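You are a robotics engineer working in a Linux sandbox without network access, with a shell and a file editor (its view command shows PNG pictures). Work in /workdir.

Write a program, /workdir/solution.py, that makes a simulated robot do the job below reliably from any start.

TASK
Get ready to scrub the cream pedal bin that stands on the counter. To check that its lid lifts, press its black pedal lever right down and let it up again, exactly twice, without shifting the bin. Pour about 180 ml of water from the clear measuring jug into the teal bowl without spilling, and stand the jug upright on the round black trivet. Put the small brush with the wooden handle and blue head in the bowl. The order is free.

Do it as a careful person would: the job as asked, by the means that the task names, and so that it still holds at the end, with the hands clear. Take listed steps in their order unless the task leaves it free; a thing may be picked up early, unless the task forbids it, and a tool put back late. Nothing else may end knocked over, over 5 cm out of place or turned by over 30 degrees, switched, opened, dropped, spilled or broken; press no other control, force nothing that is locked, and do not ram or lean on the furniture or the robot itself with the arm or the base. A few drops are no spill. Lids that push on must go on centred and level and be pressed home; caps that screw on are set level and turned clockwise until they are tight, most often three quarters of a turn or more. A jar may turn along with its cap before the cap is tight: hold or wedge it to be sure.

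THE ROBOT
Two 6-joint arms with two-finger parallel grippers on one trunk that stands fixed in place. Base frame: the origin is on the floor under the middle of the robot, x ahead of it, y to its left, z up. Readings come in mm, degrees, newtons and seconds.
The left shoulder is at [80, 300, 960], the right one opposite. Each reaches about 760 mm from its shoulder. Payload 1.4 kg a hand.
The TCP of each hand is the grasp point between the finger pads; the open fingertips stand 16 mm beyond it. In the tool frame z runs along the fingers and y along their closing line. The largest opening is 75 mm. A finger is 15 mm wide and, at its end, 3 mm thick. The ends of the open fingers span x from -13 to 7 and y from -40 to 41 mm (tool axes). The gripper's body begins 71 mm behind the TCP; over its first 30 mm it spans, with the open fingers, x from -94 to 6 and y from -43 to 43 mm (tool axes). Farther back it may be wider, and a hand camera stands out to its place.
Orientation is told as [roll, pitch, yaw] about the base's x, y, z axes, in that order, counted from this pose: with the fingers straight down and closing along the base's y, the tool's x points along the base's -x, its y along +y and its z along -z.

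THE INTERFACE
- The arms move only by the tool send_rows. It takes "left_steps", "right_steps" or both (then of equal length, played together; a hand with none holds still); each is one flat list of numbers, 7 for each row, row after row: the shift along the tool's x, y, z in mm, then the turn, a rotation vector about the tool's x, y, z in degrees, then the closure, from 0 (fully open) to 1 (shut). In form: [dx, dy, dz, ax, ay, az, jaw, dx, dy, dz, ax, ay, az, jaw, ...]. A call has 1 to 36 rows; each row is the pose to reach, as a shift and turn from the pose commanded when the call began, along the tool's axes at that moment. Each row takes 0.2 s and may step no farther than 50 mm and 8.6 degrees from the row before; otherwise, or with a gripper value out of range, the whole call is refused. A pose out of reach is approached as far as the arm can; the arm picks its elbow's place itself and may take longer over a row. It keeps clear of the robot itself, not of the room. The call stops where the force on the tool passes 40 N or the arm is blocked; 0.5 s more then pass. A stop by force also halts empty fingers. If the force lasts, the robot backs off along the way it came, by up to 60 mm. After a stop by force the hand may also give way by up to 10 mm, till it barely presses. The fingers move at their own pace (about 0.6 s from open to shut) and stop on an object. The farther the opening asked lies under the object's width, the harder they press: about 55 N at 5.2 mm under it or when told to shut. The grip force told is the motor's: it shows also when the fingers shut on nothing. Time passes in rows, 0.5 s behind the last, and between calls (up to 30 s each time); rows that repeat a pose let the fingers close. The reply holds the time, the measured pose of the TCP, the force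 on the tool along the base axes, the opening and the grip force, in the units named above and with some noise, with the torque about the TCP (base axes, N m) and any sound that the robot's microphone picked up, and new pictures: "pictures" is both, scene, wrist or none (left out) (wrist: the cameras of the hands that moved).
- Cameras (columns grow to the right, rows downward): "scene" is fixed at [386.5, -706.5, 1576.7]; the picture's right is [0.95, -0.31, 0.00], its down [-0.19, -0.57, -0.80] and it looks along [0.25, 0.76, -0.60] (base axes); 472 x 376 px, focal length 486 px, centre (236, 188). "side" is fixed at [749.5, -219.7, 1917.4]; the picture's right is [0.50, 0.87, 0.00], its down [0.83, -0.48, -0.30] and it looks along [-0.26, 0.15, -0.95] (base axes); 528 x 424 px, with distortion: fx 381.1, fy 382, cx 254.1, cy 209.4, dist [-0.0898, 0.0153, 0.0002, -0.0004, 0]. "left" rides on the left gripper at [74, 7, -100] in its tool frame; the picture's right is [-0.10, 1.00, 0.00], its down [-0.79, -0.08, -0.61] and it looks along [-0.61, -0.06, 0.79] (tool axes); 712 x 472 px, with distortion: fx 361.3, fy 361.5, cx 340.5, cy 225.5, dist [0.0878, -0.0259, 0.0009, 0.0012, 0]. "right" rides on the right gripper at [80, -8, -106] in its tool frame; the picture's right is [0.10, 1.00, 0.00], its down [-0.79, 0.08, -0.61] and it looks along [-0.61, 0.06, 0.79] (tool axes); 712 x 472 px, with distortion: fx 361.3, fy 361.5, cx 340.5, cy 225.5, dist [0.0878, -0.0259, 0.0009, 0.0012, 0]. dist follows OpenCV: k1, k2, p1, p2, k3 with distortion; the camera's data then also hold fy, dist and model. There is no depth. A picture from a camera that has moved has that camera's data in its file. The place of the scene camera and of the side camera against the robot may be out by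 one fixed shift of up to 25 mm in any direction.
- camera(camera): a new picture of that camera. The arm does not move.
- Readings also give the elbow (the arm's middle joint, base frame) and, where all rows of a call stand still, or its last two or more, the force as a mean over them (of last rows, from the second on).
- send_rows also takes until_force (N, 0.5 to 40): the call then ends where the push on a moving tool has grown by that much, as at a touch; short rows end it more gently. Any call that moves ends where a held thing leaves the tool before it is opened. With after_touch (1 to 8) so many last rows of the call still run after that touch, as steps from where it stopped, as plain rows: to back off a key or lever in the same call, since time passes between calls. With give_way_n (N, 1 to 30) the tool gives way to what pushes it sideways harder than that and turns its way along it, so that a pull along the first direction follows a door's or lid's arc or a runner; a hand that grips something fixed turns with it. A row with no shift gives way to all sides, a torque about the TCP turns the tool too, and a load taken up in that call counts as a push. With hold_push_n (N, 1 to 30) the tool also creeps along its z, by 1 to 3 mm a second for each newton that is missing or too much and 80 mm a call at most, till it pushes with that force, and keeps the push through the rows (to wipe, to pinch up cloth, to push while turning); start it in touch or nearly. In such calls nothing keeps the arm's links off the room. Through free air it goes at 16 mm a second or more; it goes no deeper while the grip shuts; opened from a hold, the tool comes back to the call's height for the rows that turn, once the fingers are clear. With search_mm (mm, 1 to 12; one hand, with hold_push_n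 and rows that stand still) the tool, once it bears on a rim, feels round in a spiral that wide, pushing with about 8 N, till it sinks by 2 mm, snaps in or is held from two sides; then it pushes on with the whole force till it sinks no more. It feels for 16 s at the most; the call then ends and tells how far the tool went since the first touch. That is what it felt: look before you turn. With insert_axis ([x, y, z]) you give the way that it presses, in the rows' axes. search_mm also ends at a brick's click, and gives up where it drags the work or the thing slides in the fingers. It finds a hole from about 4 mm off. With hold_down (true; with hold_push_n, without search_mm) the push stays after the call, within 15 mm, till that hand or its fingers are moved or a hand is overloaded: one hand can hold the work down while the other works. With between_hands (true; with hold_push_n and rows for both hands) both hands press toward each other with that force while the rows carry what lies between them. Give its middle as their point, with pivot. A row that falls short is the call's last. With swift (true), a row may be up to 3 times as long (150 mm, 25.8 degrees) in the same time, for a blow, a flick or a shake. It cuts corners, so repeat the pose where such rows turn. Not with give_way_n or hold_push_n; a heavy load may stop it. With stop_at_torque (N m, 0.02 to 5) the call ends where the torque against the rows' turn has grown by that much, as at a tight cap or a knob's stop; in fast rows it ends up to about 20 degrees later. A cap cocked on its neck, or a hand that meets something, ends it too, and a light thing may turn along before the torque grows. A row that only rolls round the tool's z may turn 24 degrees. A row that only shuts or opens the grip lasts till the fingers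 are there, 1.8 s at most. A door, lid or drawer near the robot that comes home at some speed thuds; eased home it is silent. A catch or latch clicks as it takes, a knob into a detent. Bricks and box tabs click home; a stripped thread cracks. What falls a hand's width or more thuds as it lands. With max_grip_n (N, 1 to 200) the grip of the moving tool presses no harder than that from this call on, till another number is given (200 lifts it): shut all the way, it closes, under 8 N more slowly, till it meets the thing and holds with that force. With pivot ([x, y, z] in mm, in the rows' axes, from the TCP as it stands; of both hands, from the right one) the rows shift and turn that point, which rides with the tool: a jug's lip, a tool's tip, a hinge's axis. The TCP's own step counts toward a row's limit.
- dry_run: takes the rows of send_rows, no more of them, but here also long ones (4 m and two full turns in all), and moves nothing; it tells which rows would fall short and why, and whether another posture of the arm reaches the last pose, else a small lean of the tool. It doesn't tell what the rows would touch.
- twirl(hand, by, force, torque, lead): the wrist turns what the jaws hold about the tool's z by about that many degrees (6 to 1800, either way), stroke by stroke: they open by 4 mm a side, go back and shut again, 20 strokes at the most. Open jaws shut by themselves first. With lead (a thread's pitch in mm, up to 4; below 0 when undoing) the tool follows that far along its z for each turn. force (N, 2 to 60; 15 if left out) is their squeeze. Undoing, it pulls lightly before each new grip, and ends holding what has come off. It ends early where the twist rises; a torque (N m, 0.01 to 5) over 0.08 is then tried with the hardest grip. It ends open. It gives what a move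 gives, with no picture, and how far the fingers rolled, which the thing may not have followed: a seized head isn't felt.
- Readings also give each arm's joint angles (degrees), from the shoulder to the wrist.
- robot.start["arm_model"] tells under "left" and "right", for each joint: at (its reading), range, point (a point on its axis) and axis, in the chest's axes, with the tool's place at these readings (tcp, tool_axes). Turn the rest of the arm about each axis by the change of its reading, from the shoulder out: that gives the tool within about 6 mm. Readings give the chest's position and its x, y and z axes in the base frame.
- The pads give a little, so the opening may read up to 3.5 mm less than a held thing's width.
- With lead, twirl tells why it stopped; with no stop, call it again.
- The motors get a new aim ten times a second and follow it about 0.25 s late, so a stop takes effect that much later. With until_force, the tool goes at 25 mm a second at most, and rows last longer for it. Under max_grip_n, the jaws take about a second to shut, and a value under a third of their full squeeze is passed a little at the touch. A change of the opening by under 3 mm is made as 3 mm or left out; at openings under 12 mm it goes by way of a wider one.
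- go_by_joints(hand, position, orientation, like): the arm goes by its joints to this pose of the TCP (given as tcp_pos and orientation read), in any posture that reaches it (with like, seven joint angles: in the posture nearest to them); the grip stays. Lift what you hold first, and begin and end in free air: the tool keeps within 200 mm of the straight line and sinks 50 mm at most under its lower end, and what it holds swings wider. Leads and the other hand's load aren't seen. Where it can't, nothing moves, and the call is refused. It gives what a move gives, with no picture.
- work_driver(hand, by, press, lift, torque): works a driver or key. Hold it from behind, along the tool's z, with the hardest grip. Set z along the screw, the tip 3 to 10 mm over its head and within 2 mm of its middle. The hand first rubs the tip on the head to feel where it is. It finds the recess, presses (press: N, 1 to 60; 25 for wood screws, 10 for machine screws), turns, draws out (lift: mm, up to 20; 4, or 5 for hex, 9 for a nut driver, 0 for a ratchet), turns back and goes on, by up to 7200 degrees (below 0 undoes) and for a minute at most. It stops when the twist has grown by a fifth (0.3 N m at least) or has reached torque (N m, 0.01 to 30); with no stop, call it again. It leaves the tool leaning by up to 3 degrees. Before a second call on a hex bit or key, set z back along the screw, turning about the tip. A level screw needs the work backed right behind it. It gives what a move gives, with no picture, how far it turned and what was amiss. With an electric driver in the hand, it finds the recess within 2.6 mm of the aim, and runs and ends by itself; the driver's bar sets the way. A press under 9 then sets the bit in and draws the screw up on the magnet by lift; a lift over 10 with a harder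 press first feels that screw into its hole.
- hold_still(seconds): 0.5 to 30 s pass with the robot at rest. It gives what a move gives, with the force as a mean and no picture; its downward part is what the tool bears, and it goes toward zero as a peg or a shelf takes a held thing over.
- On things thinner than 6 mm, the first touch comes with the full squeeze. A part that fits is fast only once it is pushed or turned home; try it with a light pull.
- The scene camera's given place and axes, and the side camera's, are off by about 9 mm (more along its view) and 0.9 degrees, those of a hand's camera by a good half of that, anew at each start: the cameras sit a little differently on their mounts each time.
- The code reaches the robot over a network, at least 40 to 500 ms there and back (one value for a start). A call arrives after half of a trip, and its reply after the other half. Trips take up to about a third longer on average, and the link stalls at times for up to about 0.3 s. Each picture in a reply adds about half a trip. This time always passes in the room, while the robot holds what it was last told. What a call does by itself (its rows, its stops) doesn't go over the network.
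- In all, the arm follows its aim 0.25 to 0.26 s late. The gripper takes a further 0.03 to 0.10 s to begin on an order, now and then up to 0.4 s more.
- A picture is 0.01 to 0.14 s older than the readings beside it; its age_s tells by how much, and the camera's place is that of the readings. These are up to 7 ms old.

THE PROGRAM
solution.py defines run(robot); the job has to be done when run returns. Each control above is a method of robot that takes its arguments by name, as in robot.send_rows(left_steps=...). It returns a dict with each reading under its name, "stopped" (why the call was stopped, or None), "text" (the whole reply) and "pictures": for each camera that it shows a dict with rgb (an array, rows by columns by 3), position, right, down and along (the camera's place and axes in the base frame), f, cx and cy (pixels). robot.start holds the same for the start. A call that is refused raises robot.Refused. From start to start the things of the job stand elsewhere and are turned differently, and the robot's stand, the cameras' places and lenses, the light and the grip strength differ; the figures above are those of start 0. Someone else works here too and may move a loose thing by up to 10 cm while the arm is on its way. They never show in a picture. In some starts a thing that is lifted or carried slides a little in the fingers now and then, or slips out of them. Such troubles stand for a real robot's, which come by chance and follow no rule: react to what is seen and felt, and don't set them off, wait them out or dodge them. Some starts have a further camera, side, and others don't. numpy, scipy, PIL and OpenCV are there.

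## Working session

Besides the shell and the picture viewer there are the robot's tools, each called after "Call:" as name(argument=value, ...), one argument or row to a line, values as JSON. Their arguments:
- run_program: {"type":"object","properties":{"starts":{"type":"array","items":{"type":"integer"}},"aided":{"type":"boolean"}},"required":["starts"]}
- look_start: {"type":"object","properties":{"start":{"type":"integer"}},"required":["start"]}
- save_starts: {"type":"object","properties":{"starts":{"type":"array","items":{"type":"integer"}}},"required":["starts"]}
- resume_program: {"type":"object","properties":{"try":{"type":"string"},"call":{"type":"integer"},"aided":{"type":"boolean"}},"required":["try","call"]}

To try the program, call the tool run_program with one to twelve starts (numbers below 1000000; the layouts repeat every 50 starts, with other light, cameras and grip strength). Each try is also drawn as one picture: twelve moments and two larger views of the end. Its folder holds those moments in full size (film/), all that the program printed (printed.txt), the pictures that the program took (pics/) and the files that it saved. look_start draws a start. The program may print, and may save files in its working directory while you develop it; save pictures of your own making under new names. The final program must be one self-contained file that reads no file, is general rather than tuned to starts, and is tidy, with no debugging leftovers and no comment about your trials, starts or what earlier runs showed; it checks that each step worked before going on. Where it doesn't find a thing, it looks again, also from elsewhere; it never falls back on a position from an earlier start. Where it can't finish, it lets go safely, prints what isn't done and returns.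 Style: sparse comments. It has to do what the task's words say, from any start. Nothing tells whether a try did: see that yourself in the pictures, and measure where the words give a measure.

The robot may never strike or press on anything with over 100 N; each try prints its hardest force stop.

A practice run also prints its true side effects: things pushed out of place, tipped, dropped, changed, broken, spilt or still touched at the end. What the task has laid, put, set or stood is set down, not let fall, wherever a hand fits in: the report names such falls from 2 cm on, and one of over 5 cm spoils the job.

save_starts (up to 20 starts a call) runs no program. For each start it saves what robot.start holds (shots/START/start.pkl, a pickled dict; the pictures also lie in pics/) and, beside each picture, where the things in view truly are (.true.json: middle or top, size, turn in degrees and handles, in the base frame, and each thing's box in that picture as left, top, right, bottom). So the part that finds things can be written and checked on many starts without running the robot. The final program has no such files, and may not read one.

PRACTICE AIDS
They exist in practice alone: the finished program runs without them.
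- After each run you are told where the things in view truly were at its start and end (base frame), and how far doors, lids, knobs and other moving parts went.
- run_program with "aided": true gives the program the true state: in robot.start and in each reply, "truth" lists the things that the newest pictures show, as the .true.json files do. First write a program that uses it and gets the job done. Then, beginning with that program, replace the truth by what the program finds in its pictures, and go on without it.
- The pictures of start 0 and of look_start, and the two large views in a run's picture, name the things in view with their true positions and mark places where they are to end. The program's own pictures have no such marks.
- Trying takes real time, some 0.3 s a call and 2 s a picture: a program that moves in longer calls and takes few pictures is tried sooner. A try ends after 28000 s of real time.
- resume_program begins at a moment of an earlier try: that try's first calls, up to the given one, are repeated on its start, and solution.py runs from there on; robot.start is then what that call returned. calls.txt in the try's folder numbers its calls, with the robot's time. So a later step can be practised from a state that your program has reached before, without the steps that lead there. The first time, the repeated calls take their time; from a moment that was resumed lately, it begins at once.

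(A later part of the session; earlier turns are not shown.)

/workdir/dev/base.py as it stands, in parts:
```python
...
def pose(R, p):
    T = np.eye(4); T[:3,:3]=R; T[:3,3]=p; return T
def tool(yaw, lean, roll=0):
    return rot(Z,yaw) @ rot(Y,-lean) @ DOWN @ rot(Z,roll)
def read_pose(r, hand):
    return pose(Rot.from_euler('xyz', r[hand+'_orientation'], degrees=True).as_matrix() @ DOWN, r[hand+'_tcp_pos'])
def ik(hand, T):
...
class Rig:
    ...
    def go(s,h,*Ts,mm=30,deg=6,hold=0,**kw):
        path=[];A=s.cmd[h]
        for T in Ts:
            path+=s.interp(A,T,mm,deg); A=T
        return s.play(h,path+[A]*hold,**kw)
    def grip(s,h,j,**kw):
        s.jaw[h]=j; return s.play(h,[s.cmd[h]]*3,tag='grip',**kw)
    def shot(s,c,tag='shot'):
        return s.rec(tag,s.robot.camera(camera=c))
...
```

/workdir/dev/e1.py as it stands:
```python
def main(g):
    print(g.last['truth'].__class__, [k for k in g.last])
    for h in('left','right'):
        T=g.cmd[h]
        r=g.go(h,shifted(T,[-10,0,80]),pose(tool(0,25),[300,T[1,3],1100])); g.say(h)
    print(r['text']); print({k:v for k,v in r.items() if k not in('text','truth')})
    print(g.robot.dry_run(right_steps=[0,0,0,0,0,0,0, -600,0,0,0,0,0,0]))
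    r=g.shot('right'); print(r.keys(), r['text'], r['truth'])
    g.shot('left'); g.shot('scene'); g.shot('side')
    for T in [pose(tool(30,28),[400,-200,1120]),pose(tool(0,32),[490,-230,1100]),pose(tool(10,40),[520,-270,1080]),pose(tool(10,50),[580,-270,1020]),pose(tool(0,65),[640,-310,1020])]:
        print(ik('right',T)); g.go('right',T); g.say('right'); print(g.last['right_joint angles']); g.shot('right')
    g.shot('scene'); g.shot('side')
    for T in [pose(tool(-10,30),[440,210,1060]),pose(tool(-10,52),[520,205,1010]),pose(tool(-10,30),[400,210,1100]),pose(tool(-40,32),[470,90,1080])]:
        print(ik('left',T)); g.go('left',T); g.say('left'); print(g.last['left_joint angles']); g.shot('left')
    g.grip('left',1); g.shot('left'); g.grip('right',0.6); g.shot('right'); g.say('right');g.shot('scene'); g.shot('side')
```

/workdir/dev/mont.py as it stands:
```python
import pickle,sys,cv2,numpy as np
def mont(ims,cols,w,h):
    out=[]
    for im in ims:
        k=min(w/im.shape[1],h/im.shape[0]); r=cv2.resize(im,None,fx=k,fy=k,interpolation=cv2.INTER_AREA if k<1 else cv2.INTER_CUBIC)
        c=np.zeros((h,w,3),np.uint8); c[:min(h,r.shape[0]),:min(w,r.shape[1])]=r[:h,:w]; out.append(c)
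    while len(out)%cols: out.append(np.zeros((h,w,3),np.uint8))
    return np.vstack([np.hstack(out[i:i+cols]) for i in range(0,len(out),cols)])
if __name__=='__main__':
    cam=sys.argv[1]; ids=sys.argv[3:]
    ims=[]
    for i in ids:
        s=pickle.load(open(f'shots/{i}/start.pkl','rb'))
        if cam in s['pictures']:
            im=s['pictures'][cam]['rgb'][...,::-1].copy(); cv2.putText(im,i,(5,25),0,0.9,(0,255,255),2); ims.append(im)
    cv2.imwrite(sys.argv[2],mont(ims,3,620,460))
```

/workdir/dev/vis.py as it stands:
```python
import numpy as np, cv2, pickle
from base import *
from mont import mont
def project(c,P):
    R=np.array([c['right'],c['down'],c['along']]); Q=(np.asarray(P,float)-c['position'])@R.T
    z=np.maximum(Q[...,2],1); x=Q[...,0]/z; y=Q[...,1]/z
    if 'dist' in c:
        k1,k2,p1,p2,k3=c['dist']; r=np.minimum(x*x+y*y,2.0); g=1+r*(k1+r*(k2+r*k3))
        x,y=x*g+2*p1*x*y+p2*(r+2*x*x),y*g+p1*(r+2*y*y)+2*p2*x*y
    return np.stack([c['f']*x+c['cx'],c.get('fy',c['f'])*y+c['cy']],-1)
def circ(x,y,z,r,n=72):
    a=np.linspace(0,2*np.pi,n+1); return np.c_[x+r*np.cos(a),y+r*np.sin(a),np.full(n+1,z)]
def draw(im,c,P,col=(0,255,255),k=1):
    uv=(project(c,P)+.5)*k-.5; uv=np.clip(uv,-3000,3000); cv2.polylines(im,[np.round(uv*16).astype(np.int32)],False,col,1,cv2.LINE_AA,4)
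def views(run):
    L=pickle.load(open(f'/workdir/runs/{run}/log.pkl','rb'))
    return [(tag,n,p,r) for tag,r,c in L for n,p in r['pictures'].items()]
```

Call:
run_program(
  starts=[0,5,8,2],
  aided=true,
)

```text
start 0: the program ran to its end; ended at 60 s after 42 calls; force stops 0; side effects: none; picture: runs/004_start0/film.png
truly, at the start (base frame, mm): pedal middle [570.0, 200.0, 954.0], turned to -0.0 degrees (shut 0.0, open 6.0); measuring jug middle [743.0, -224.0, 987.0], turned -96.0 degrees; teal bowl middle [630.0, -20.0, 949.0], turned -90.0 degrees; trivet top [560.0, -240.0, 933.0], turned -90.0 degrees; pastry brush middle [550.0, -98.0, 921.0], turned 0.0 degrees; trivet middle [560.0, -240.0, 924.0], turned -90.0 degrees; pedal bin middle [720.0, 200.0, 1087.0], turned -90.0 degrees; mushroom gills middle [571.0, -574.0, 940.0], turned -90.0 degrees; mushroom gills middle [563.0, -584.0, 940.0], turned -90.0 degrees; mushroom gills middle [590.0, -571.0, 940.0], turned -90.0 degrees; mushroom gills middle [562.0, -606.0, 940.0], turned -90.0 degrees; mushroom gills middle [609.0, -574.0, 940.0], turned -90.0 degrees; back right burner knob middle [574.0, 670.0, 848.0], turned to 0.0 degrees (shut 0.0, open 190.0); top kitchen unit drawer middle [788.0, 194.0, 790.0], slid to 0.0 (shut 0.0, open 635.0); portobello mushroom middle [590.0, -600.0, 933.0], turned -90.0 degrees; mushroom gills middle [566.0, -622.0, 940.0], turned -90.0 degrees
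truly, at the end (base frame, mm): pedal middle [570.0, 200.0, 954.0], turned to -0.0 degrees (shut 0.0, open 6.0); measuring jug middle [743.0, -224.0, 987.0], turned -96.0 degrees; teal bowl middle [630.0, -20.0, 949.0], turned -90.0 degrees; trivet top [560.0, -240.0, 933.0], turned -90.0 degrees; pastry brush middle [550.0, -98.0, 921.0], turned 0.0 degrees; pedal bin middle [720.0, 200.0, 1087.0], turned -90.0 degrees; trivet middle [560.0, -240.0, 924.0], turned -90.0 degrees; pedal bin lid middle [719.0, 200.0, 1278.0], turned to -0.0 degrees (shut 0.0, open 94.0); top kitchen unit drawer middle [788.0, 194.0, 790.0], slid to 0.0 (shut 0.0, open 635.0); mushroom gills middle [571.0, -574.0, 940.0], turned -90.0 degrees; mushroom gills middle [563.0, -584.0, 940.0], turned -90.0 degrees; mushroom gills middle [590.0, -571.0, 940.0], turned -90.0 degrees; mushroom gills middle [562.0, -606.0, 940.0], turned -90.0 degrees; mushroom gills middle [609.0, -574.0, 940.0], turned -90.0 degrees; mushroom stem middle [590.0, -600.0, 951.0], turned -90.0 degrees
truly, parts that move: pedal turns from 0 (shut) to 6 (open) degrees: -0 at the start, -0 to -0 on the way, -0 at the end; back right burner knob turns from 0 (shut) to 190 (open) degrees: 0 at the start, 0 to 0 on the way, 0 at the end; top kitchen unit drawer slides from 0 (shut) to 635 (open) mm: 0 at the start, 0 to 0 on the way, 0 at the end; left pot cupboard door turns from 0 (shut) to 108 (open) degrees: 0 at the start, 0 to 0 on the way, 0 at the end; pedal bin lid turns from 0 (shut) to 94 (open) degrees: -0 at the start, -0 to -0 on the way, -0 at the end
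skip [ 570. -434. 1080.] (array([-21.91350257,  51.55537279,  13.76      ,  88.50891182,
        34.09933143, -48.75716917]), np.float64(545.8364480485064))
skip [ 630. -434. 1060.] (array([-22.54070792,  58.3441872 ,  13.76      ,  88.22081553,
        46.94956206, -63.92736243]), np.float64(591.0503771238191))

start 5: the program ran to its end; ended at 61 s after 39 calls; force stops 0; side effects: none; picture: runs/004_start5/film.png
truly, at the start (base frame, mm): pedal middle [570.0, 250.0, 954.0], turned to -0.0 degrees (shut 0.0, open 6.0); measuring jug middle [735.0, -267.0, 987.0], turned 97.0 degrees; teal bowl middle [630.0, 30.0, 949.0], turned -90.0 degrees; trivet top [560.0, -190.0, 933.0], turned -90.0 degrees; pastry brush middle [550.0, -48.0, 921.0], turned 0.0 degrees; trivet middle [560.0, -190.0, 924.0], turned -90.0 degrees; pedal bin middle [720.0, 250.0, 1087.0], turned -90.0 degrees; mushroom gills middle [571.0, -524.0, 940.0], turned -90.0 degrees; mushroom gills middle [563.0, -534.0, 940.0], turned -90.0 degrees; mushroom gills middle [590.0, -521.0, 940.0], turned -90.0 degrees; mushroom gills middle [562.0, -556.0, 940.0], turned -90.0 degrees; front right burner knob middle [574.0, 620.0, 848.0], turned to 0.0 degrees (shut 0.0, open 190.0); mushroom gills middle [609.0, -524.0, 940.0], turned -90.0 degrees; mushroom gills middle [566.0, -572.0, 940.0], turned -90.0 degrees; portobello mushroom middle [590.0, -550.0, 933.0], turned -90.0 degrees; mushroom stem middle [590.0, -550.0, 951.0], turned -90.0 degrees
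truly, at the end (base frame, mm): pedal middle [570.0, 250.0, 954.0], turned to -0.0 degrees (shut 0.0, open 6.0); measuring jug middle [735.0, -267.0, 987.0], turned 97.0 degrees; teal bowl middle [630.0, 30.0, 949.0], turned -90.0 degrees; trivet top [560.0, -190.0, 933.0], turned -90.0 degrees; pastry brush middle [550.0, -48.0, 921.0], turned 0.0 degrees; pedal bin middle [720.0, 250.0, 1087.0], turned -90.0 degrees; trivet middle [560.0, -190.0, 924.0], turned -90.0 degrees; pedal bin lid middle [719.0, 250.0, 1278.0], turned to -0.0 degrees (shut 0.0, open 94.0); top kitchen unit drawer middle [788.0, 244.0, 790.0], slid to 0.0 (shut 0.0, open 635.0); mushroom gills middle [563.0, -534.0, 940.0], turned -90.0 degrees; mushroom gills middle [571.0, -524.0, 940.0], turned -90.0 degrees; mushroom gills middle [562.0, -556.0, 940.0], turned -90.0 degrees; mushroom gills middle [590.0, -521.0, 940.0], turned -90.0 degrees; mushroom stem middle [590.0, -550.0, 951.0], turned -90.0 degrees; front right burner knob middle [574.0, 620.0, 848.0], turned to 0.0 degrees (shut 0.0, open 190.0); mushroom gills middle [566.0, -572.0, 940.0], turned -90.0 degrees
truly, parts that move: pedal turns from 0 (shut) to 6 (open) degrees: -0 at the start, -0 to -0 on the way, -0 at the end; front right burner knob turns from 0 (shut) to 190 (open) degrees: 0 at the start, 0 to 0 on the way, 0 at the end; pedal bin lid turns from 0 (shut) to 94 (open) degrees: -0 at the start, -0 to -0 on the way, -0 at the end; top kitchen unit drawer slides from 0 (shut) to 635 (open) mm: 0 at the start, 0 to 0 on the way, 0 at the end
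skip [ 570. -318. 1080.] (array([ -8.07432554,  43.49110031,  25.65347375,  77.52183912,
        27.1924303 , -34.79150619]), np.float64(513.4235959411183))
skip [ 630. -318. 1060.] (array([-10.52941659,  56.36072143,  13.76      ,  79.49554605,
        41.83015513, -48.68025987]), np.float64(549.4041373567303))

start 8: the program ran to its end; ended at 58 s after 45 calls; force stops 0; side effects: none; picture: runs/004_start8/film.png
truly, at the start (base frame, mm): pedal middle [470.0, 250.0, 954.0], turned to -0.0 degrees (shut 0.0, open 6.0); measuring jug middle [617.0, -169.0, 987.0], turned 89.0 degrees; teal bowl middle [530.0, 30.0, 949.0], turned -90.0 degrees; trivet top [439.0, -214.0, 933.0], turned 83.0 degrees; pastry brush middle [450.0, -48.0, 921.0], turned 0.0 degrees; trivet middle [439.0, -214.0, 924.0], turned 83.0 degrees; mushroom gills middle [463.0, -534.0, 940.0], turned -90.0 degrees; mushroom gills middle [471.0, -524.0, 940.0], turned -90.0 degrees; mushroom gills middle [462.0, -556.0, 940.0], turned -90.0 degrees; mushroom gills middle [490.0, -521.0, 940.0], turned -90.0 degrees; mushroom gills middle [466.0, -572.0, 940.0], turned -90.0 degrees; mushroom gills middle [509.0, -524.0, 940.0], turned -90.0 degrees; portobello mushroom middle [490.0, -550.0, 933.0], turned -90.0 degrees; mushroom stem middle [490.0, -550.0, 951.0], turned -90.0 degrees; mushroom gills middle [517.0, -534.0, 940.0], turned -90.0 degrees; mushroom gills middle [518.0, -556.0, 940.0], turned -90.0 degrees
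truly, at the end (base frame, mm): pedal middle [470.0, 250.0, 954.0], turned to -0.0 degrees (shut 0.0, open 6.0); measuring jug middle [617.0, -169.0, 987.0], turned 89.0 degrees; teal bowl middle [530.0, 30.0, 949.0], turned -90.0 degrees; trivet top [439.0, -214.0, 933.0], turned 83.0 degrees; pastry brush middle [450.0, -48.0, 921.0], turned 0.0 degrees; pedal bin middle [620.0, 250.0, 1087.0], turned -90.0 degrees; trivet middle [439.0, -214.0, 924.0], turned 83.0 degrees; mushroom gills middle [471.0, -524.0, 940.0], turned -90.0 degrees; mushroom gills middle [463.0, -534.0, 940.0], turned -90.0 degrees; mushroom gills middle [490.0, -521.0, 940.0], turned -90.0 degrees; pedal bin lid middle [619.0, 250.0, 1278.0], turned to -0.0 degrees (shut 0.0, open 94.0); mushroom gills middle [462.0, -556.0, 940.0], turned -90.0 degrees; mushroom gills middle [509.0, -524.0, 940.0], turned -90.0 degrees; mushroom stem middle [490.0, -550.0, 951.0], turned -90.0 degrees; mushroom gills middle [466.0, -572.0, 940.0], turned -90.0 degrees; portobello mushroom middle [490.0, -550.0, 933.0], turned -90.0 degrees
truly, parts that move: pedal turns from 0 (shut) to 6 (open) degrees: -0 at the start, -0 to -0 on the way, -0 at the end; pedal bin lid turns from 0 (shut) to 94 (open) degrees: -0 at the start, -0 to -0 on the way, -0 at the end; front right burner knob turns from 0 (shut) to 190 (open) degrees: 0 at the start, 0 to 0 on the way, 0 at the end; top kitchen unit drawer slides from 0 (shut) to 635 (open) mm: 0 at the start, 0 to 0 on the way, 0 at the end

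start 2: the program ran to its end; ended at 62 s after 45 calls; force stops 0; side effects: none; picture: runs/004_start2/film.png
truly, at the start (base frame, mm): pedal middle [470.0, 250.0, 954.0], turned to -0.0 degrees (shut 0.0, open 6.0); measuring jug middle [630.0, -165.0, 987.0], turned -90.0 degrees; teal bowl middle [530.0, 30.0, 949.0], turned -90.0 degrees; trivet top [441.0, -260.0, 933.0], turned -177.0 degrees; pastry brush middle [450.0, -48.0, 921.0], turned 0.0 degrees; mushroom gills middle [463.0, -534.0, 940.0], turned -90.0 degrees; mushroom gills middle [462.0, -556.0, 940.0], turned -90.0 degrees; mushroom gills middle [471.0, -524.0, 940.0], turned -90.0 degrees; mushroom gills middle [466.0, -572.0, 940.0], turned -90.0 degrees; mushroom gills middle [490.0, -521.0, 940.0], turned -90.0 degrees; mushroom stem middle [490.0, -550.0, 951.0], turned -90.0 degrees; portobello mushroom middle [490.0, -550.0, 933.0], turned -90.0 degrees; mushroom gills middle [478.0, -578.0, 940.0], turned -90.0 degrees; mushroom gills middle [509.0, -524.0, 940.0], turned -90.0 degrees; trivet middle [441.0, -260.0, 924.0], turned -177.0 degrees; mushroom gills middle [502.0, -578.0, 940.0], turned -90.0 degrees
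truly, at the end (base frame, mm): pedal middle [470.0, 250.0, 954.0], turned to -0.0 degrees (shut 0.0, open 6.0); measuring jug middle [630.0, -165.0, 987.0], turned -90.0 degrees; teal bowl middle [530.0, 30.0, 949.0], turned -90.0 degrees; trivet top [441.0, -260.0, 933.0], turned -177.0 degrees; pastry brush middle [450.0, -48.0, 921.0], turned 0.0 degrees; trivet middle [441.0, -260.0, 924.0], turned -177.0 degrees; pedal bin middle [620.0, 250.0, 1087.0], turned -90.0 degrees; mushroom gills middle [471.0, -524.0, 940.0], turned -90.0 degrees; mushroom gills middle [463.0, -534.0, 940.0], turned -90.0 degrees; mushroom gills middle [490.0, -521.0, 940.0], turned -90.0 degrees; mushroom gills middle [462.0, -556.0, 940.0], turned -90.0 degrees; pedal bin lid middle [619.0, 250.0, 1278.0], turned to -0.0 degrees (shut 0.0, open 94.0); mushroom gills middle [509.0, -524.0, 940.0], turned -90.0 degrees; mushroom stem middle [490.0, -550.0, 951.0], turned -90.0 degrees; mushroom gills middle [466.0, -572.0, 940.0], turned -90.0 degrees; portobello mushroom middle [490.0, -550.0, 933.0], turned -90.0 degrees
truly, parts that move: pedal turns from 0 (shut) to 6 (open) degrees: -0 at the start, -0 to -0 on the way, -0 at the end; pedal bin lid turns from 0 (shut) to 94 (open) degrees: -0 at the start, -0 to -0 on the way, -0 at the end; front right burner knob turns from 0 (shut) to 190 (open) degrees: 0 at the start, 0 to 0 on the way, 0 at the end
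```

```bash
cd /workdir/dev; cat > ba.py <<'E'
from vis import *
import scipy.sparse as sp, scipy.sparse.linalg as spl, sys
def rays(c,uv):
    K=np.array([[c['f'],0,c['cx']],[0,c.get('fy',c['f']),c['cy']],[0,0,1]])
    n=cv2.undistortPointsIter(np.asarray(uv,float).reshape(-1,1,2),K,np.array(c.get('dist',np.zeros(5)),float),None,None,(3,20,1e-6))[:,0]
    return np.c_[n,np.ones(len(n))]
def camT(c): 
    R=Rot.from_matrix(np.array([c['right'],c['down'],c['along']]).T).as_matrix()
    return pose(R,c['position'])
def withT(c,T): return dict(c,position=T[:3,3],right=T[:3,0],down=T[:3,1],along=T[:3,2])
def exp(v): return pose(Rot.from_rotvec(v[3:],degrees=True).as_matrix(),v[:3])
def log(T): return np.r_[T[:3,3],Rot.from_matrix(T[:3,:3]).as_rotvec(degrees=True)]
def tracks(V):
    sift=cv2.SIFT_create(2500,contrastThreshold=0.012); F=[]
    masks={}
    for h in('left','right'):
        S=np.array([cv2.GaussianBlur(v[2]['rgb'],(0,0),2).max(2) for v in V if v[1]==h])
        if len(S): masks[h]=255-cv2.dilate((np.percentile(S,85,axis=0)<95).astype(np.uint8)*255*(np.arange(472)[:,None]>165).astype(np.uint8),np.ones((9,9)))
    for tag,n,p,r in V:
        k,d=sift.detectAndCompute(cv2.cvtColor(p['rgb'],cv2.COLOR_RGB2GRAY),masks.get(n)); uv=np.array([x.pt for x in k])
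        F.append((uv,np.sqrt(d/d.sum(1,keepdims=True)),rays(p,uv)))
    par={}
    def find(a):
        while par.setdefault(a,a)!=a: a=par[a]
        return a
    for i in range(len(V)):
        for j in range(i+1,len(V)):
            if np.linalg.norm(V[i][2]['position']-V[j][2]['position'])>260: continue
            S=F[i][1]@F[j][1].T; b=S.argmax(1); ar=np.arange(len(b)); s1=S[ar,b].copy(); mut=S.argmax(0)[b]==ar; S[ar,b]=0; s2=S.max(1)
            a=np.where(mut&(1-s1<0.6*(1-s2))&(np.linalg.norm(F[i][0]-F[j][0][b],axis=1)>3))[0]; b=b[a]
            if len(a)<25: continue
            E,m=cv2.findEssentialMat(F[i][2][a,:2],F[j][2][b,:2],np.eye(3),cv2.RANSAC,0.999,1/361)
            if m is None or m.sum()<20: continue
            for x,y in zip(a[m[:,0]>0],b[m[:,0]>0]): par[find((i,x))]=find((j,y))
    G={}
    for a in list(par): G.setdefault(find(a),[]).append(a)
    G=[g for g in G.values() if len(g)>=3 and len({a[0] for a in g})==len(g)]
    vi=np.array([a[0] for g in G for a in g]); pi=np.array([k for k,g in enumerate(G) for a in g]); ob=np.array([F[a[0]][2][a[1]] for g in G for a in g])
    return vi,pi,ob
def solve(V,vi,pi,ob):
    n=len(V); H=[read_pose(v[3],v[1]) for v in V]; M=[np.linalg.inv(H[i])@camT(V[i][2]) for i in range(n)]
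    hand=np.array([v[1]=='right' for v in V])*1
    x=np.zeros((n+2,6)); m=pi.max()+1
    cams=lambda x:np.array([H[i]@exp(x[i]+x[n+hand[i]])@M[i] for i in range(n)])
    C=cams(x); d=np.einsum('nij,nj->ni',C[vi,:3,:3],ob); d/=np.linalg.norm(d,axis=1,keepdims=True)
    A=np.eye(3)-d[:,:,None]*d[:,None]+1e-3*np.eye(3); AA=np.zeros((m,3,3)); bb=np.zeros((m,3)); np.add.at(AA,pi,A); np.add.at(bb,pi,np.einsum('nij,nj->ni',A,C[vi,:3,3]+500*d))
    P=np.linalg.solve(AA,bb[...,None])[...,0]
    def res(C,P):
        Q=np.einsum('nji,nj->ni',C[vi,:3,:3],P[pi]-C[vi,:3,3]); return 361*(Q[:,:2]/np.maximum(Q[:,2:],20)-ob[:,:2])
    sig=np.r_[np.tile([3,3,3,1,1,1],n),np.tile([8,8,8,4,4,4],2)]
    N=len(vi); rows=np.arange(2*N).reshape(N,2)
    for it in range(25):
        C=cams(x); r=res(C,P); s=max(0.7,20*0.6**it); w=1/np.sqrt(1+(r**2).sum(1)/s**2)[:,None]/0.7
        I=[];Jc=[];D=[]
        for k in range(6):
            e=np.zeros((n+2,6)); e[:n,k]=1e-3; D.append((res(cams(x+e),P)-r)/1e-3*w); D.append(D[-1]); I+= [rows,rows]; Jc+=[np.repeat(6*vi+k,2),np.repeat(6*(n+hand[vi])+k,2)]
        for k in range(3):
            D.append((res(C,P+np.eye(3)[k]*1e-3)-r)/1e-3*w); I.append(rows); Jc.append(np.repeat(6*(n+2)+3*pi+k,2))
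        J=sp.csr_matrix((np.ravel(D),(np.ravel(I),np.ravel(Jc))),shape=(2*N,6*(n+2)+3*m))
        Hs=(J.T@J+sp.diags(np.r_[1/sig**2,np.full(3*m,1e-4)])).tocsc(); g=J.T@(r*w).ravel(); g[:6*(n+2)]+=x.ravel()/sig**2
        k=6*(n+2); Hpp=Hs[k:,k:].tobsr((3,3)); Hpp.data=np.linalg.inv(Hpp.data); W=Hs[:k,k:]@Hpp
        dx=-np.linalg.solve((Hs[:k,:k]-W@Hs[k:,:k]).toarray(),g[:k]-W@g[k:]); dp=-Hpp@(g[k:]+Hs[k:,:k]@dx)
        x+=dx.reshape(-1,6); P+=dp.reshape(-1,3)
    return x,cams(x),P,np.linalg.norm(res(cams(x),P),axis=1),hand
if __name__=='__main__':
    np.set_printoptions(precision=1,suppress=True,linewidth=200)
    for run in sys.argv[1:]:
        V=[v for v in views(run) if v[1] in('left','right') and v[0]=='move']
        vi,pi,ob=tracks(V); x,C,P,e,hand=solve(V,vi,pi,ob)
        print(run,len(P),np.median(e),x[-2:], np.bincount(vi))
        pickle.dump((x,C,P,e,hand,vi,pi,ob),open(f'ba_{run}.pkl','wb'))
        if run.endswith('start0'):
            for i,v in enumerate(V): print(i,v[1][0],x[i],np.array(v[3][v[1]+'_joint angles']).round())
        for h in(0,1): print(x[:-2][hand==h].std(0))
E
time python3 ba.py 004_start0 004_start5 004_start8 004_start2
```

```text
004_start0 5760 0.20023665074794372 [[  9.7   2.7 -18.   -0.7   0.    0.4]
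 [  5.9   2.4   2.8  -1.4   0.9  -3.2]] [ 688  906  944  935  840  945 1027  817  659  855  857  763  683  438  441  319  248  447  461  673  658  729  906  928  772  879  868  890  893  823  724  489  669  662  582  512  482  292]
0 r [ 0.2  3.1  0.5 -0.5 -0.5  0.2] [ -0. -15.   0.  91.  80.  90.  -0.]
1 r [ 0.1  1.4 -0.1 -0.  -0.5  0.5] [  5. -13.   0.  84.  82.  81.   2.]
2 r [ 0.5  0.4 -0.   0.1 -0.3  0.2] [17. -5.  0. 79. 79. 88.  4.]
3 r [ 0.5 -0.8  0.   0.2 -0.1  0.1] [25.  4.  0. 70. 78. 94.  3.]
4 r [ 0.1 -1.6  0.4  0.2 -0.  -0.1] [ 31.  16.   0.  57.  80. 100.  -1.]
5 r [ 0.3 -0.1 -0.1  0.2  0.  -0.4] [ 30.  20.   0.  54.  80. 102.   8.]
6 r [ 0.2 -1.  -0.3  0.3  0.2 -0.5] [ 29.  23.   0.  52.  79. 105.  17.]
7 r [ 0.1 -1.5 -0.4  0.5  0.3 -0.5] [ 27.  28.   0.  46.  80. 108.  26.]
8 r [-0.1 -2.  -0.4  0.8  0.4 -0.5] [ 26.  34.   0.  37.  83. 110.  37.]
9 r [ 0.  -0.8 -0.4  0.4  0.4 -0.3] [ 18.  25.   0.  56.  69. 105.  24.]
10 r [ 0.1  0.6 -0.6  0.   0.2 -0.1] [ 9. 21.  0. 64. 59. 98. 11.]
11 r [-0.2  1.4 -0.8 -0.3 -0.   0.2] [-0. 20.  0. 67. 54. 90. -0.]
12 r [-0.7  1.9 -0.8 -0.4 -0.2  0.3] [-4. 21.  0. 73. 38. 83. -6.]
13 r [-1.2  1.6 -0.4 -0.4 -0.4  0.5] [ -8.  26.   0.  75.  25.  76. -10.]
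14 r [ 0.6 -1.4  0.6 -0.2  0.1  0.3] [-4. 22.  0. 86. 10. 85. -3.]
15 r [ 0.5 -2.   1.8 -0.   0.2 -0.1] [ 1. 21.  0. 94. -2. 97.  3.]
16 r [-0.4 -1.9  1.5 -0.   0.2 -0.1] [ 1. 30.  0. 79.  2. 97.  3.]
17 r [ 0.6 -0.7  0.9 -0.1  0.2 -0.1] [ 1. 30.  0. 68. 25. 96.  3.]
18 r [ 0.   0.6 -0.9 -0.2  0.1 -0.1] [ 1. 32.  0. 46. 51. 96.  4.]
19 r [ 0.   3.2  0.2 -0.4 -0.5  0.2] [ -0. -16.   0.  90.  80.  90.  -0.]
20 l [ 0.4 -2.  -0.1  0.5 -0.3 -0.1] [ -0. -16.   0.  91.  80.  90.  -0.]
21 l [-0.1 -0.7  0.1  0.3 -0.3 -0.3] [  4. -16.   0.  90.  80.  89.  -7.]
22 l [-0.2 -0.5  0.2  0.1 -0.2 -0.2] [  7. -16.   0.  89.  80.  88. -14.]
23 l [-0.4 -0.4  0.3  0.  -0.1 -0.3] [ 10. -16.   0.  88.  81.  86. -22.]
24 l [-0.4  0.3  0.3 -0.1 -0.  -0.2] [ 14. -16.   0.  87.  82.  85. -30.]
25 l [-0.2  0.   0.2 -0.   0.  -0.1] [ 19.  -8.   0.  82.  78.  86. -17.]
26 l [ 0.2 -0.3 -0.4 -0.1  0.  -0.1] [22.  1.  0. 75. 75. 87. -5.]
27 l [ 0.3  0.1 -0.4 -0.2  0.  -0. ] [24. 11.  0. 66. 73. 87.  6.]
28 l [-0.2  0.2 -0.1 -0.2 -0.   0. ] [26. 22.  0. 52. 73. 88. 17.]
29 l [-0.1  0.8 -0.9 -0.3  0.   0. ] [27. 24.  0. 54. 68. 87.  8.]
30 l [ 0.2  1.  -0.4 -0.3  0.3  0. ] [27. 26.  0. 56. 61. 85. -1.]
31 l [ 0.2  0.4 -0.4 -0.1  0.4  0.2] [ 27.  27.   0.  58.  56.  82. -10.]
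32 l [ 0.4  1.1  0.2 -0.1  0.3  0.2] [28. 23.  0. 65. 52. 90.  0.]
33 l [ 0.3  0.9  0.2 -0.1  0.1  0.2] [ 30.  20.   0.  69.  52. 100.  11.]
34 l [ 0.1  0.7  0.3 -0.  -0.   0.2] [ 32.  19.   0.  71.  55. 108.  23.]
35 l [ 0.1  0.9  0.4 -0.  -0.2  0.2] [ 34.  18.   0.  70.  60. 116.  36.]
36 l [ 0.5 -0.7 -0.7  0.2 -0.1  0.2] [ 26.  12.   0.  85.  45. 110.  24.]
37 l [ 0.2 -1.4 -1.2  0.3  0.1  0.1] [ 16.   8.   0.  96.  32. 102.  12.]
[0.3 0.9 0.5 0.2 0.2 0.2]
[0.4 1.6 0.7 0.3 0.3 0.3]
004_start5 5413 0.19184295336570367 [[ -2.8   4.5 -14.1  -0.5  -1.   -0.6]
 [  2.9  -2.5  -2.8  -0.8   1.   -4.3]] [ 664  955  971  986  898 1091 1150 1006  768  920  854  731  507  374  324  463  430  693  636  775  932  871  690  847  831  801  834  758  516  697  642  573  490  444  320]
[0.6 0.6 0.5 0.2 0.2 0.1]
[0.6 1.4 0.4 0.2 0.2 0.3]
004_start8 5826 0.17456487458628808 [[-16.2  -7.   -5.6   0.2   1.5  -8.3]
 [-12.8   1.5   4.5   1.9  -1.   -0.4]] [ 654  856  907  836 1083 1002  831  773  792  614  620  518  415  270  137  203  317  399  319  262  276  373  421  675  880  910 1180 1121  856  988 1060  907  929  860  605  789  682  611  540
  507  327]
[0.7 1.  0.7 0.4 0.4 0.3]
[0.8 1.3 1.  0.3 0.8 0.2]
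004_start2 6976 0.1674830276426995 [[-18.2  -0.6 -27.8  -0.4   0.3  -0.4]
 [  6.   -5.4  -1.9   1.8  -0.4  -0.1]] [ 863 1135 1126  933 1235 1166  984  730 1126 1161 1089  917  818  804  518  780  780  749  654  459  361  592  715  906  829 1047 1200 1098  709  918 1059 1087 1024  893  649  844  775  642  530
  500  292]
[1.8 2.4 2.  0.2 0.3 0.2]
[1.9 1.5 1.4 0.7 0.6 0.5]
real	1m23.487s
user	2m13.527s
sys	0m2.510s
```

```bash
cd /workdir/dev; python3 - <<'E'
from vis import *
ims=[]
for run,idx in [('004_start0',[8,16,31]),('004_start5',[12,14,34]),('004_start8',[15,20,40]),('004_start2',[16,20,41])]:
    V=[v for v in views(run) if v[1] in('left','right') and v[0]=='move']
    for i in idx:
        im=V[i][2]['rgb'][::-1,::-1,::-1].copy(); cv2.putText(im,f'{run} {i}',(5,20),0,0.6,(0,255,255),2); ims.append(im)
cv2.imwrite('../view/a.png',mont(ims,3,660,438))
E
```

```text
Traceback (most recent call last):
  File "<stdin>", line 6, in <module>
IndexError: list index out of range
```

View /workdir/view/a.png

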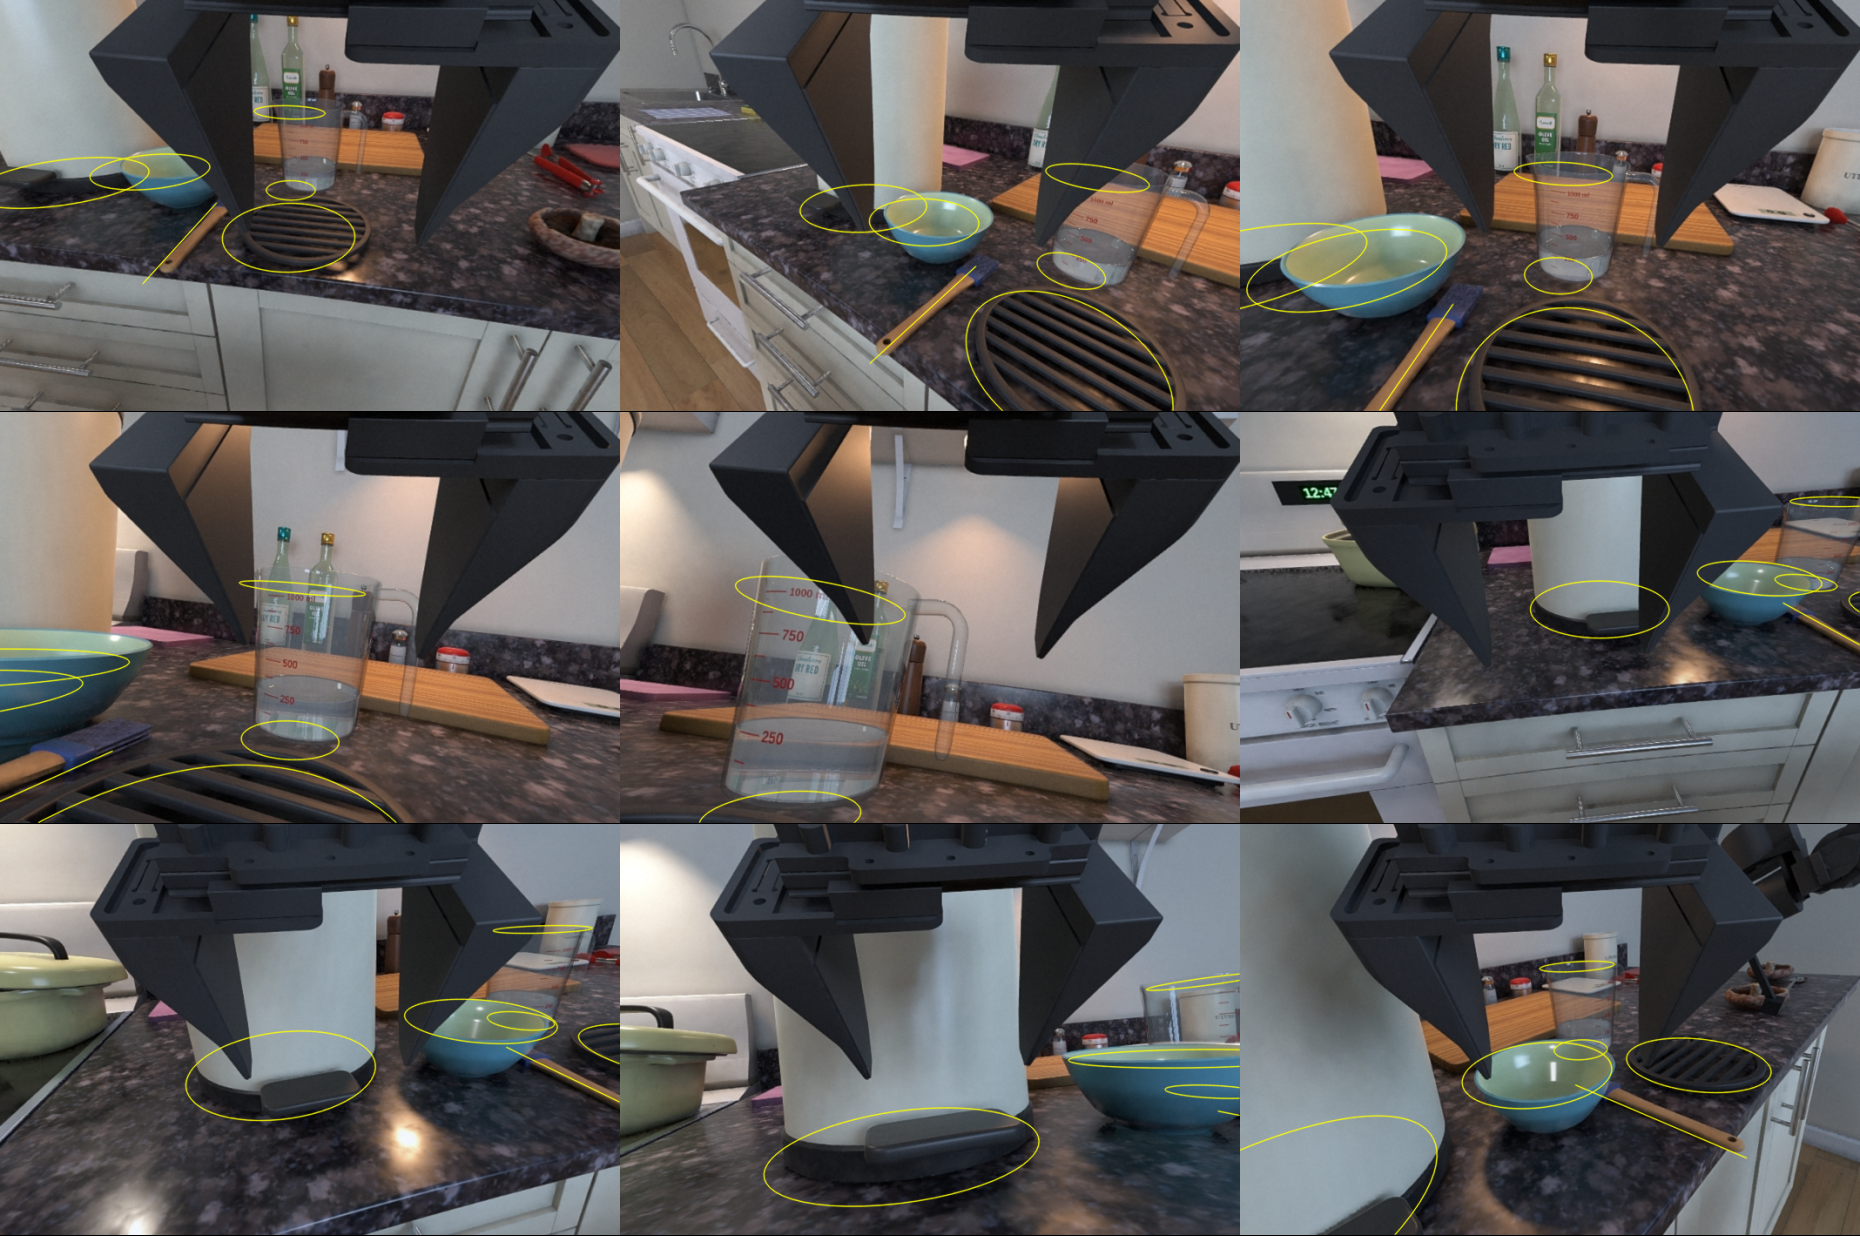

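```bash
cd /workdir/dev; rm ../view/a.png; python3 - <<'E'
from vis import *
ims=[]
for run,idx in [('004_start0',[8,16,31]),('004_start5',[7,12,14]),('004_start8',[15,20,34]),('004_start2',[16,20,41])]:
    V=[v for v in views(run) if v[1] in('left','right') and v[0]=='move']
    for i in idx:
        im=V[i][2]['rgb'][::-1,::-1,::-1].copy(); cv2.putText(im,f'{run} {i}',(5,20),0,0.6,(0,255,255),2); ims.append(im)
cv2.imwrite('../view/a.png',mont(ims,3,660,438))
E
```

```text
Traceback (most recent call last):
  File "<stdin>", line 6, in <module>
IndexError: list index out of range
```

View /workdir/view/a.png

```text
The path /workdir/view/a.png does not exist. Please provide a valid path.
```

```bash
cd /workdir/dev; python3 - <<'E'
from vis import *
ims=[]
for run,idx in [('004_start0',[8,16,31]),('004_start5',[7,12,14]),('004_start8',[15,20,34]),('004_start2',[16,20,-1])]:
    V=[v for v in views(run) if v[1] in('left','right') and v[0]=='move']; print(len(V))
    for i in idx:
        im=V[min(i,len(V)-1)][2]['rgb'][::-1,::-1,::-1].copy(); cv2.putText(im,f'{run} {i}',(5,20),0,0.6,(0,255,255),2); ims.append(im)
cv2.imwrite('../view/a.png',mont(ims,3,660,438))
E
ls -la ../runs/004_start*/log.pkl ../runs; df -h /workdir
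```

```text
38
35
41
41
-rw-r--r-- 1 agent agent 42934242 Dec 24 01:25 ../runs/004_start0/log.pkl
-rw-r--r-- 1 agent agent 45990746 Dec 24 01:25 ../runs/004_start2/log.pkl
-rw-r--r-- 1 agent agent 39906361 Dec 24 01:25 ../runs/004_start5/log.pkl
-rw-r--r-- 1 agent agent 45986895 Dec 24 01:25 ../runs/004_start8/log.pkl

../runs:
total 28
drwxr-xr-x 7 agent agent 4096 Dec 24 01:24 .
drwxr-xr-x 8 agent agent 4096 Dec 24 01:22 ..
drwxr-xr-x 4 agent agent 4096 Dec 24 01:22 003_start0
drwxr-xr-x 4 agent agent 4096 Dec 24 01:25 004_start0
drwxr-xr-x 4 agent agent 4096 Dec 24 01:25 004_start2
drwxr-xr-x 4 agent agent 4096 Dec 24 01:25 004_start5
drwxr-xr-x 4 agent agent 4096 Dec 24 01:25 004_start8
Filesystem      Size  Used Avail Use% Mounted on
/dev/vda        252G  1.9G   80G   3% /
```

View /workdir/view/a.png

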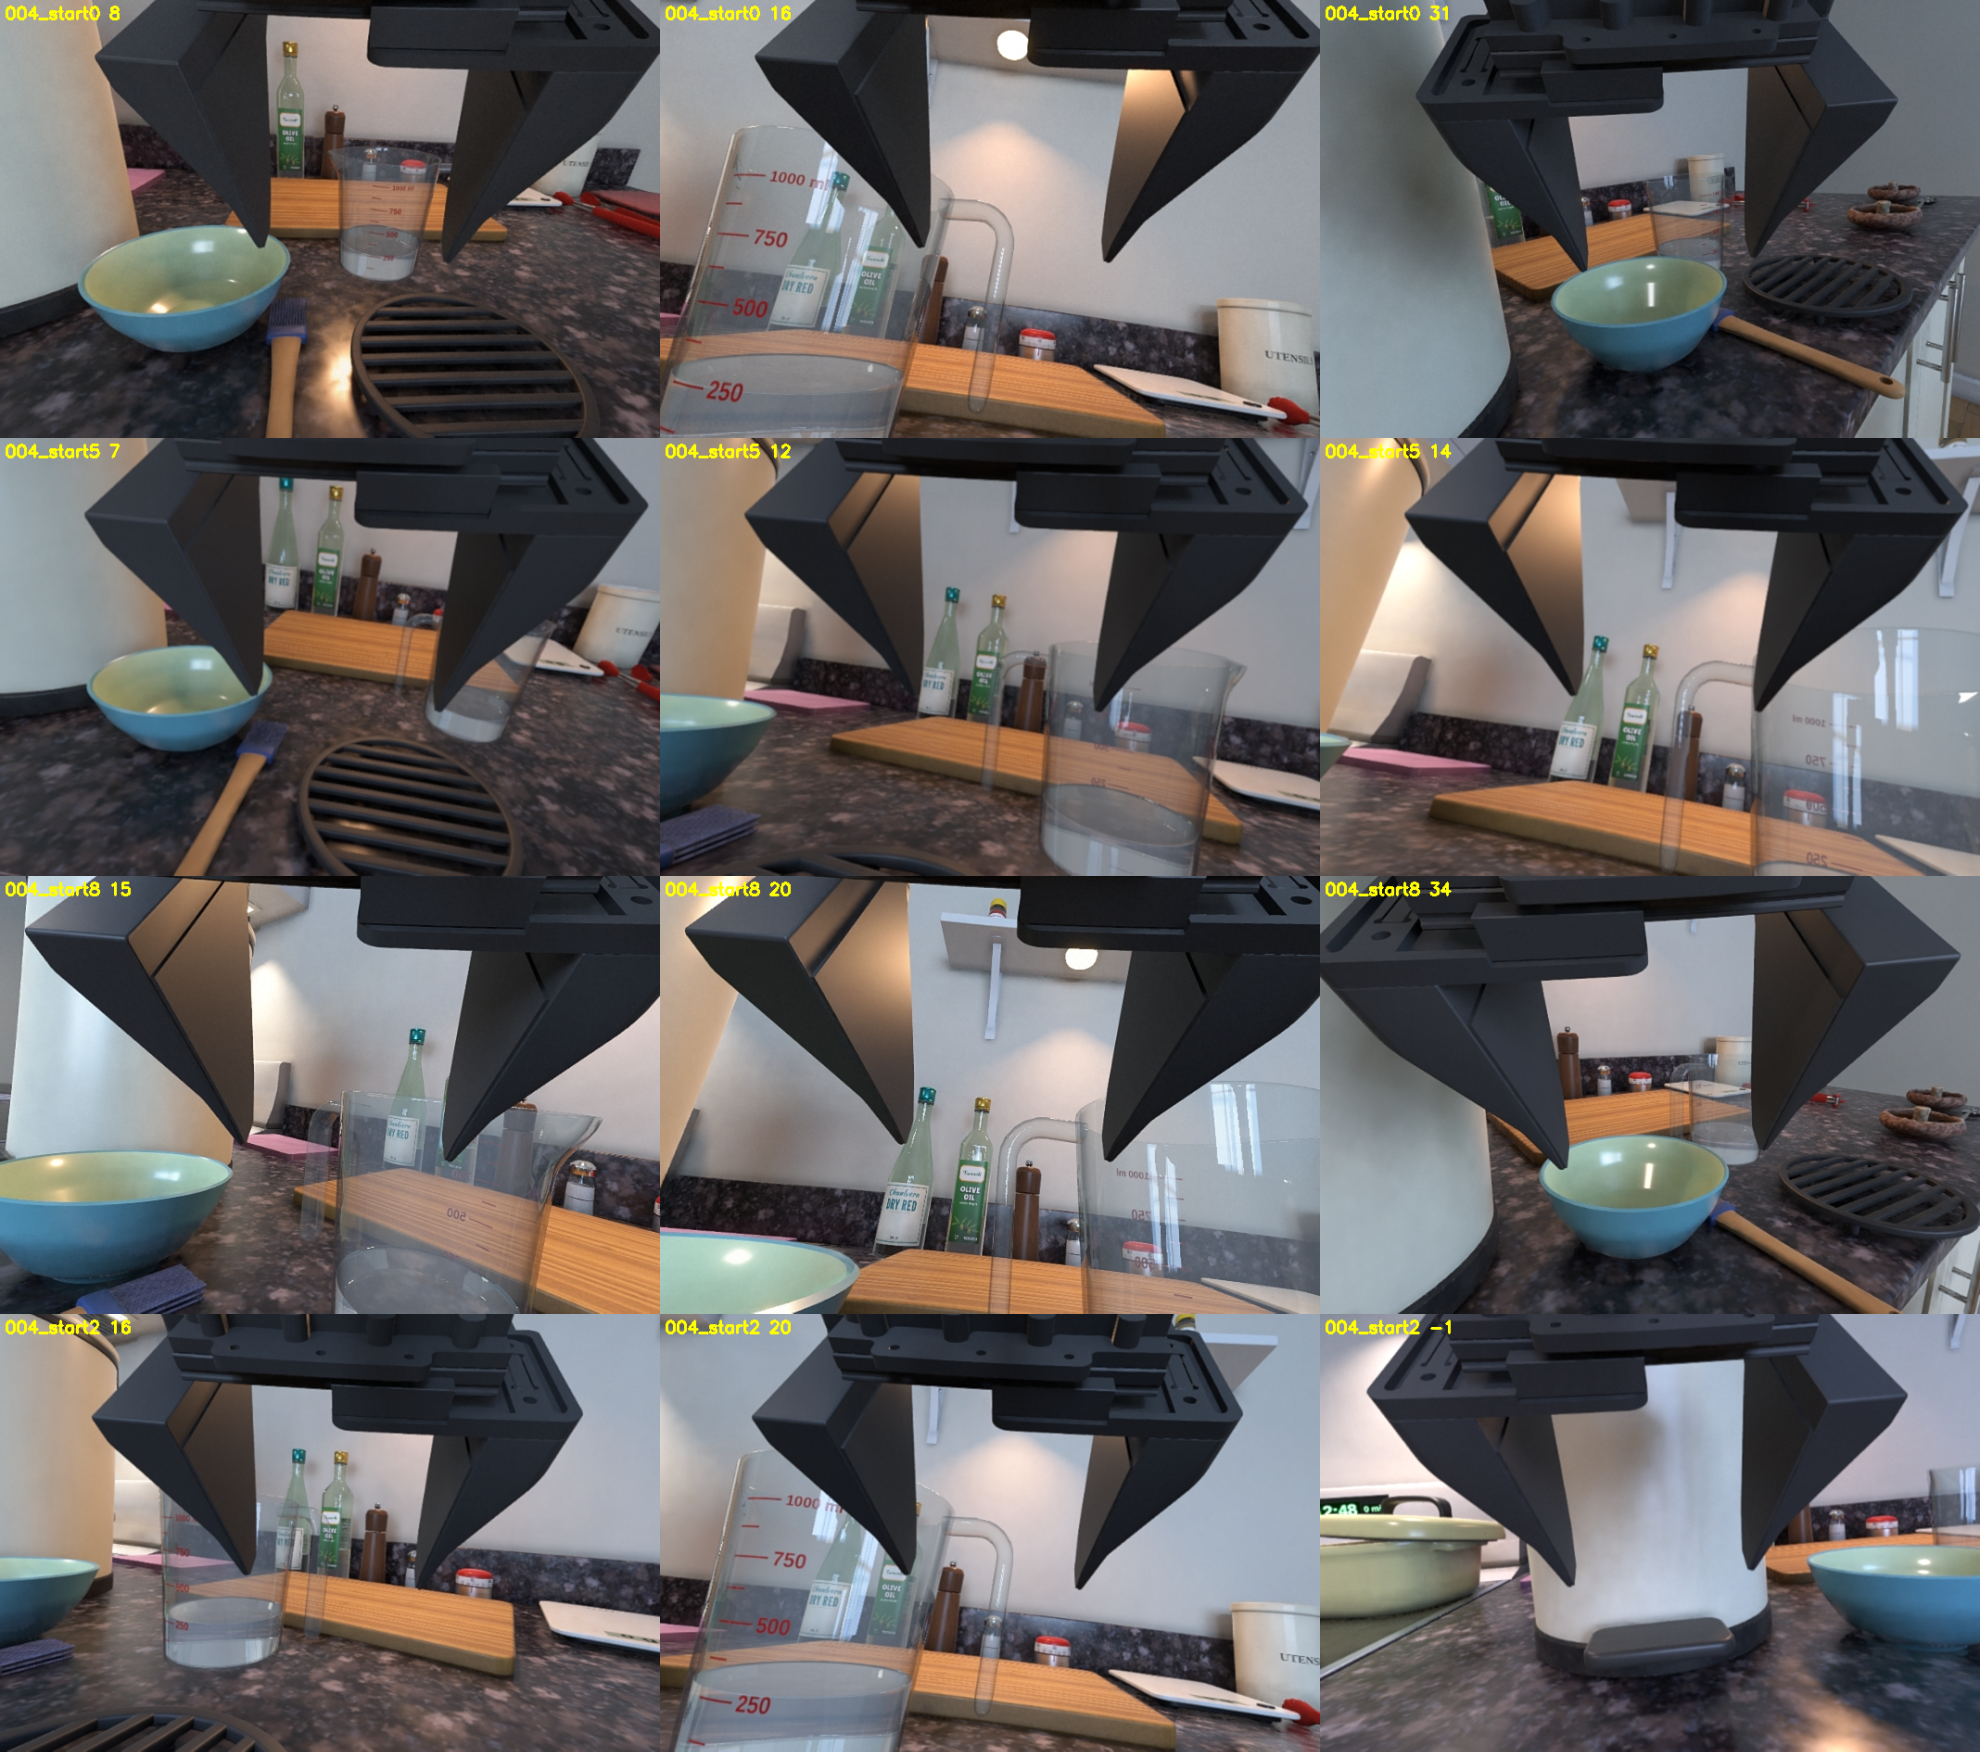

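```bash
cd /workdir; cat > dev/e3.py <<'E'
def main(g):
    for h in('left','right'):
        T=g.cmd[h]
        g.go(h,pose(T[:3,:3],[T[0,3]-10,T[1,3],max(T[2,3],970)]),pose(tool(0,25),[290,np.sign(T[1,3])*300,1100]))
    g.go('left',pose(tool(-85,52),[380,30,1130]),hold=2)
    g.go('right',pose(tool(0,70),[480,-190,1040]),hold=2)
    g.shot('left')
    g.go('right',pose(tool(0,70,90),[480,-190,1040]),hold=2)
    g.shot('left')
    g.grip('right',0.6); g.shot('left')
    g.go('right',pose(tool(0,70,0),[480,-190,1040]),pose(tool(0,70,-90),[480,-190,1040]),hold=2)
    g.shot('left')
E
cat dev/base.py dev/e3.py > solution.py; cd dev; python3 -c "
from base import *
print(ik('left',pose(tool(-85,52),[380,30,1130])))"
```

```text
(array([-28.1316068 ,  14.01079078,  63.52324495,  67.49048177,
       -41.29177892,  43.32828887]), np.float64(468.312124845354))
```

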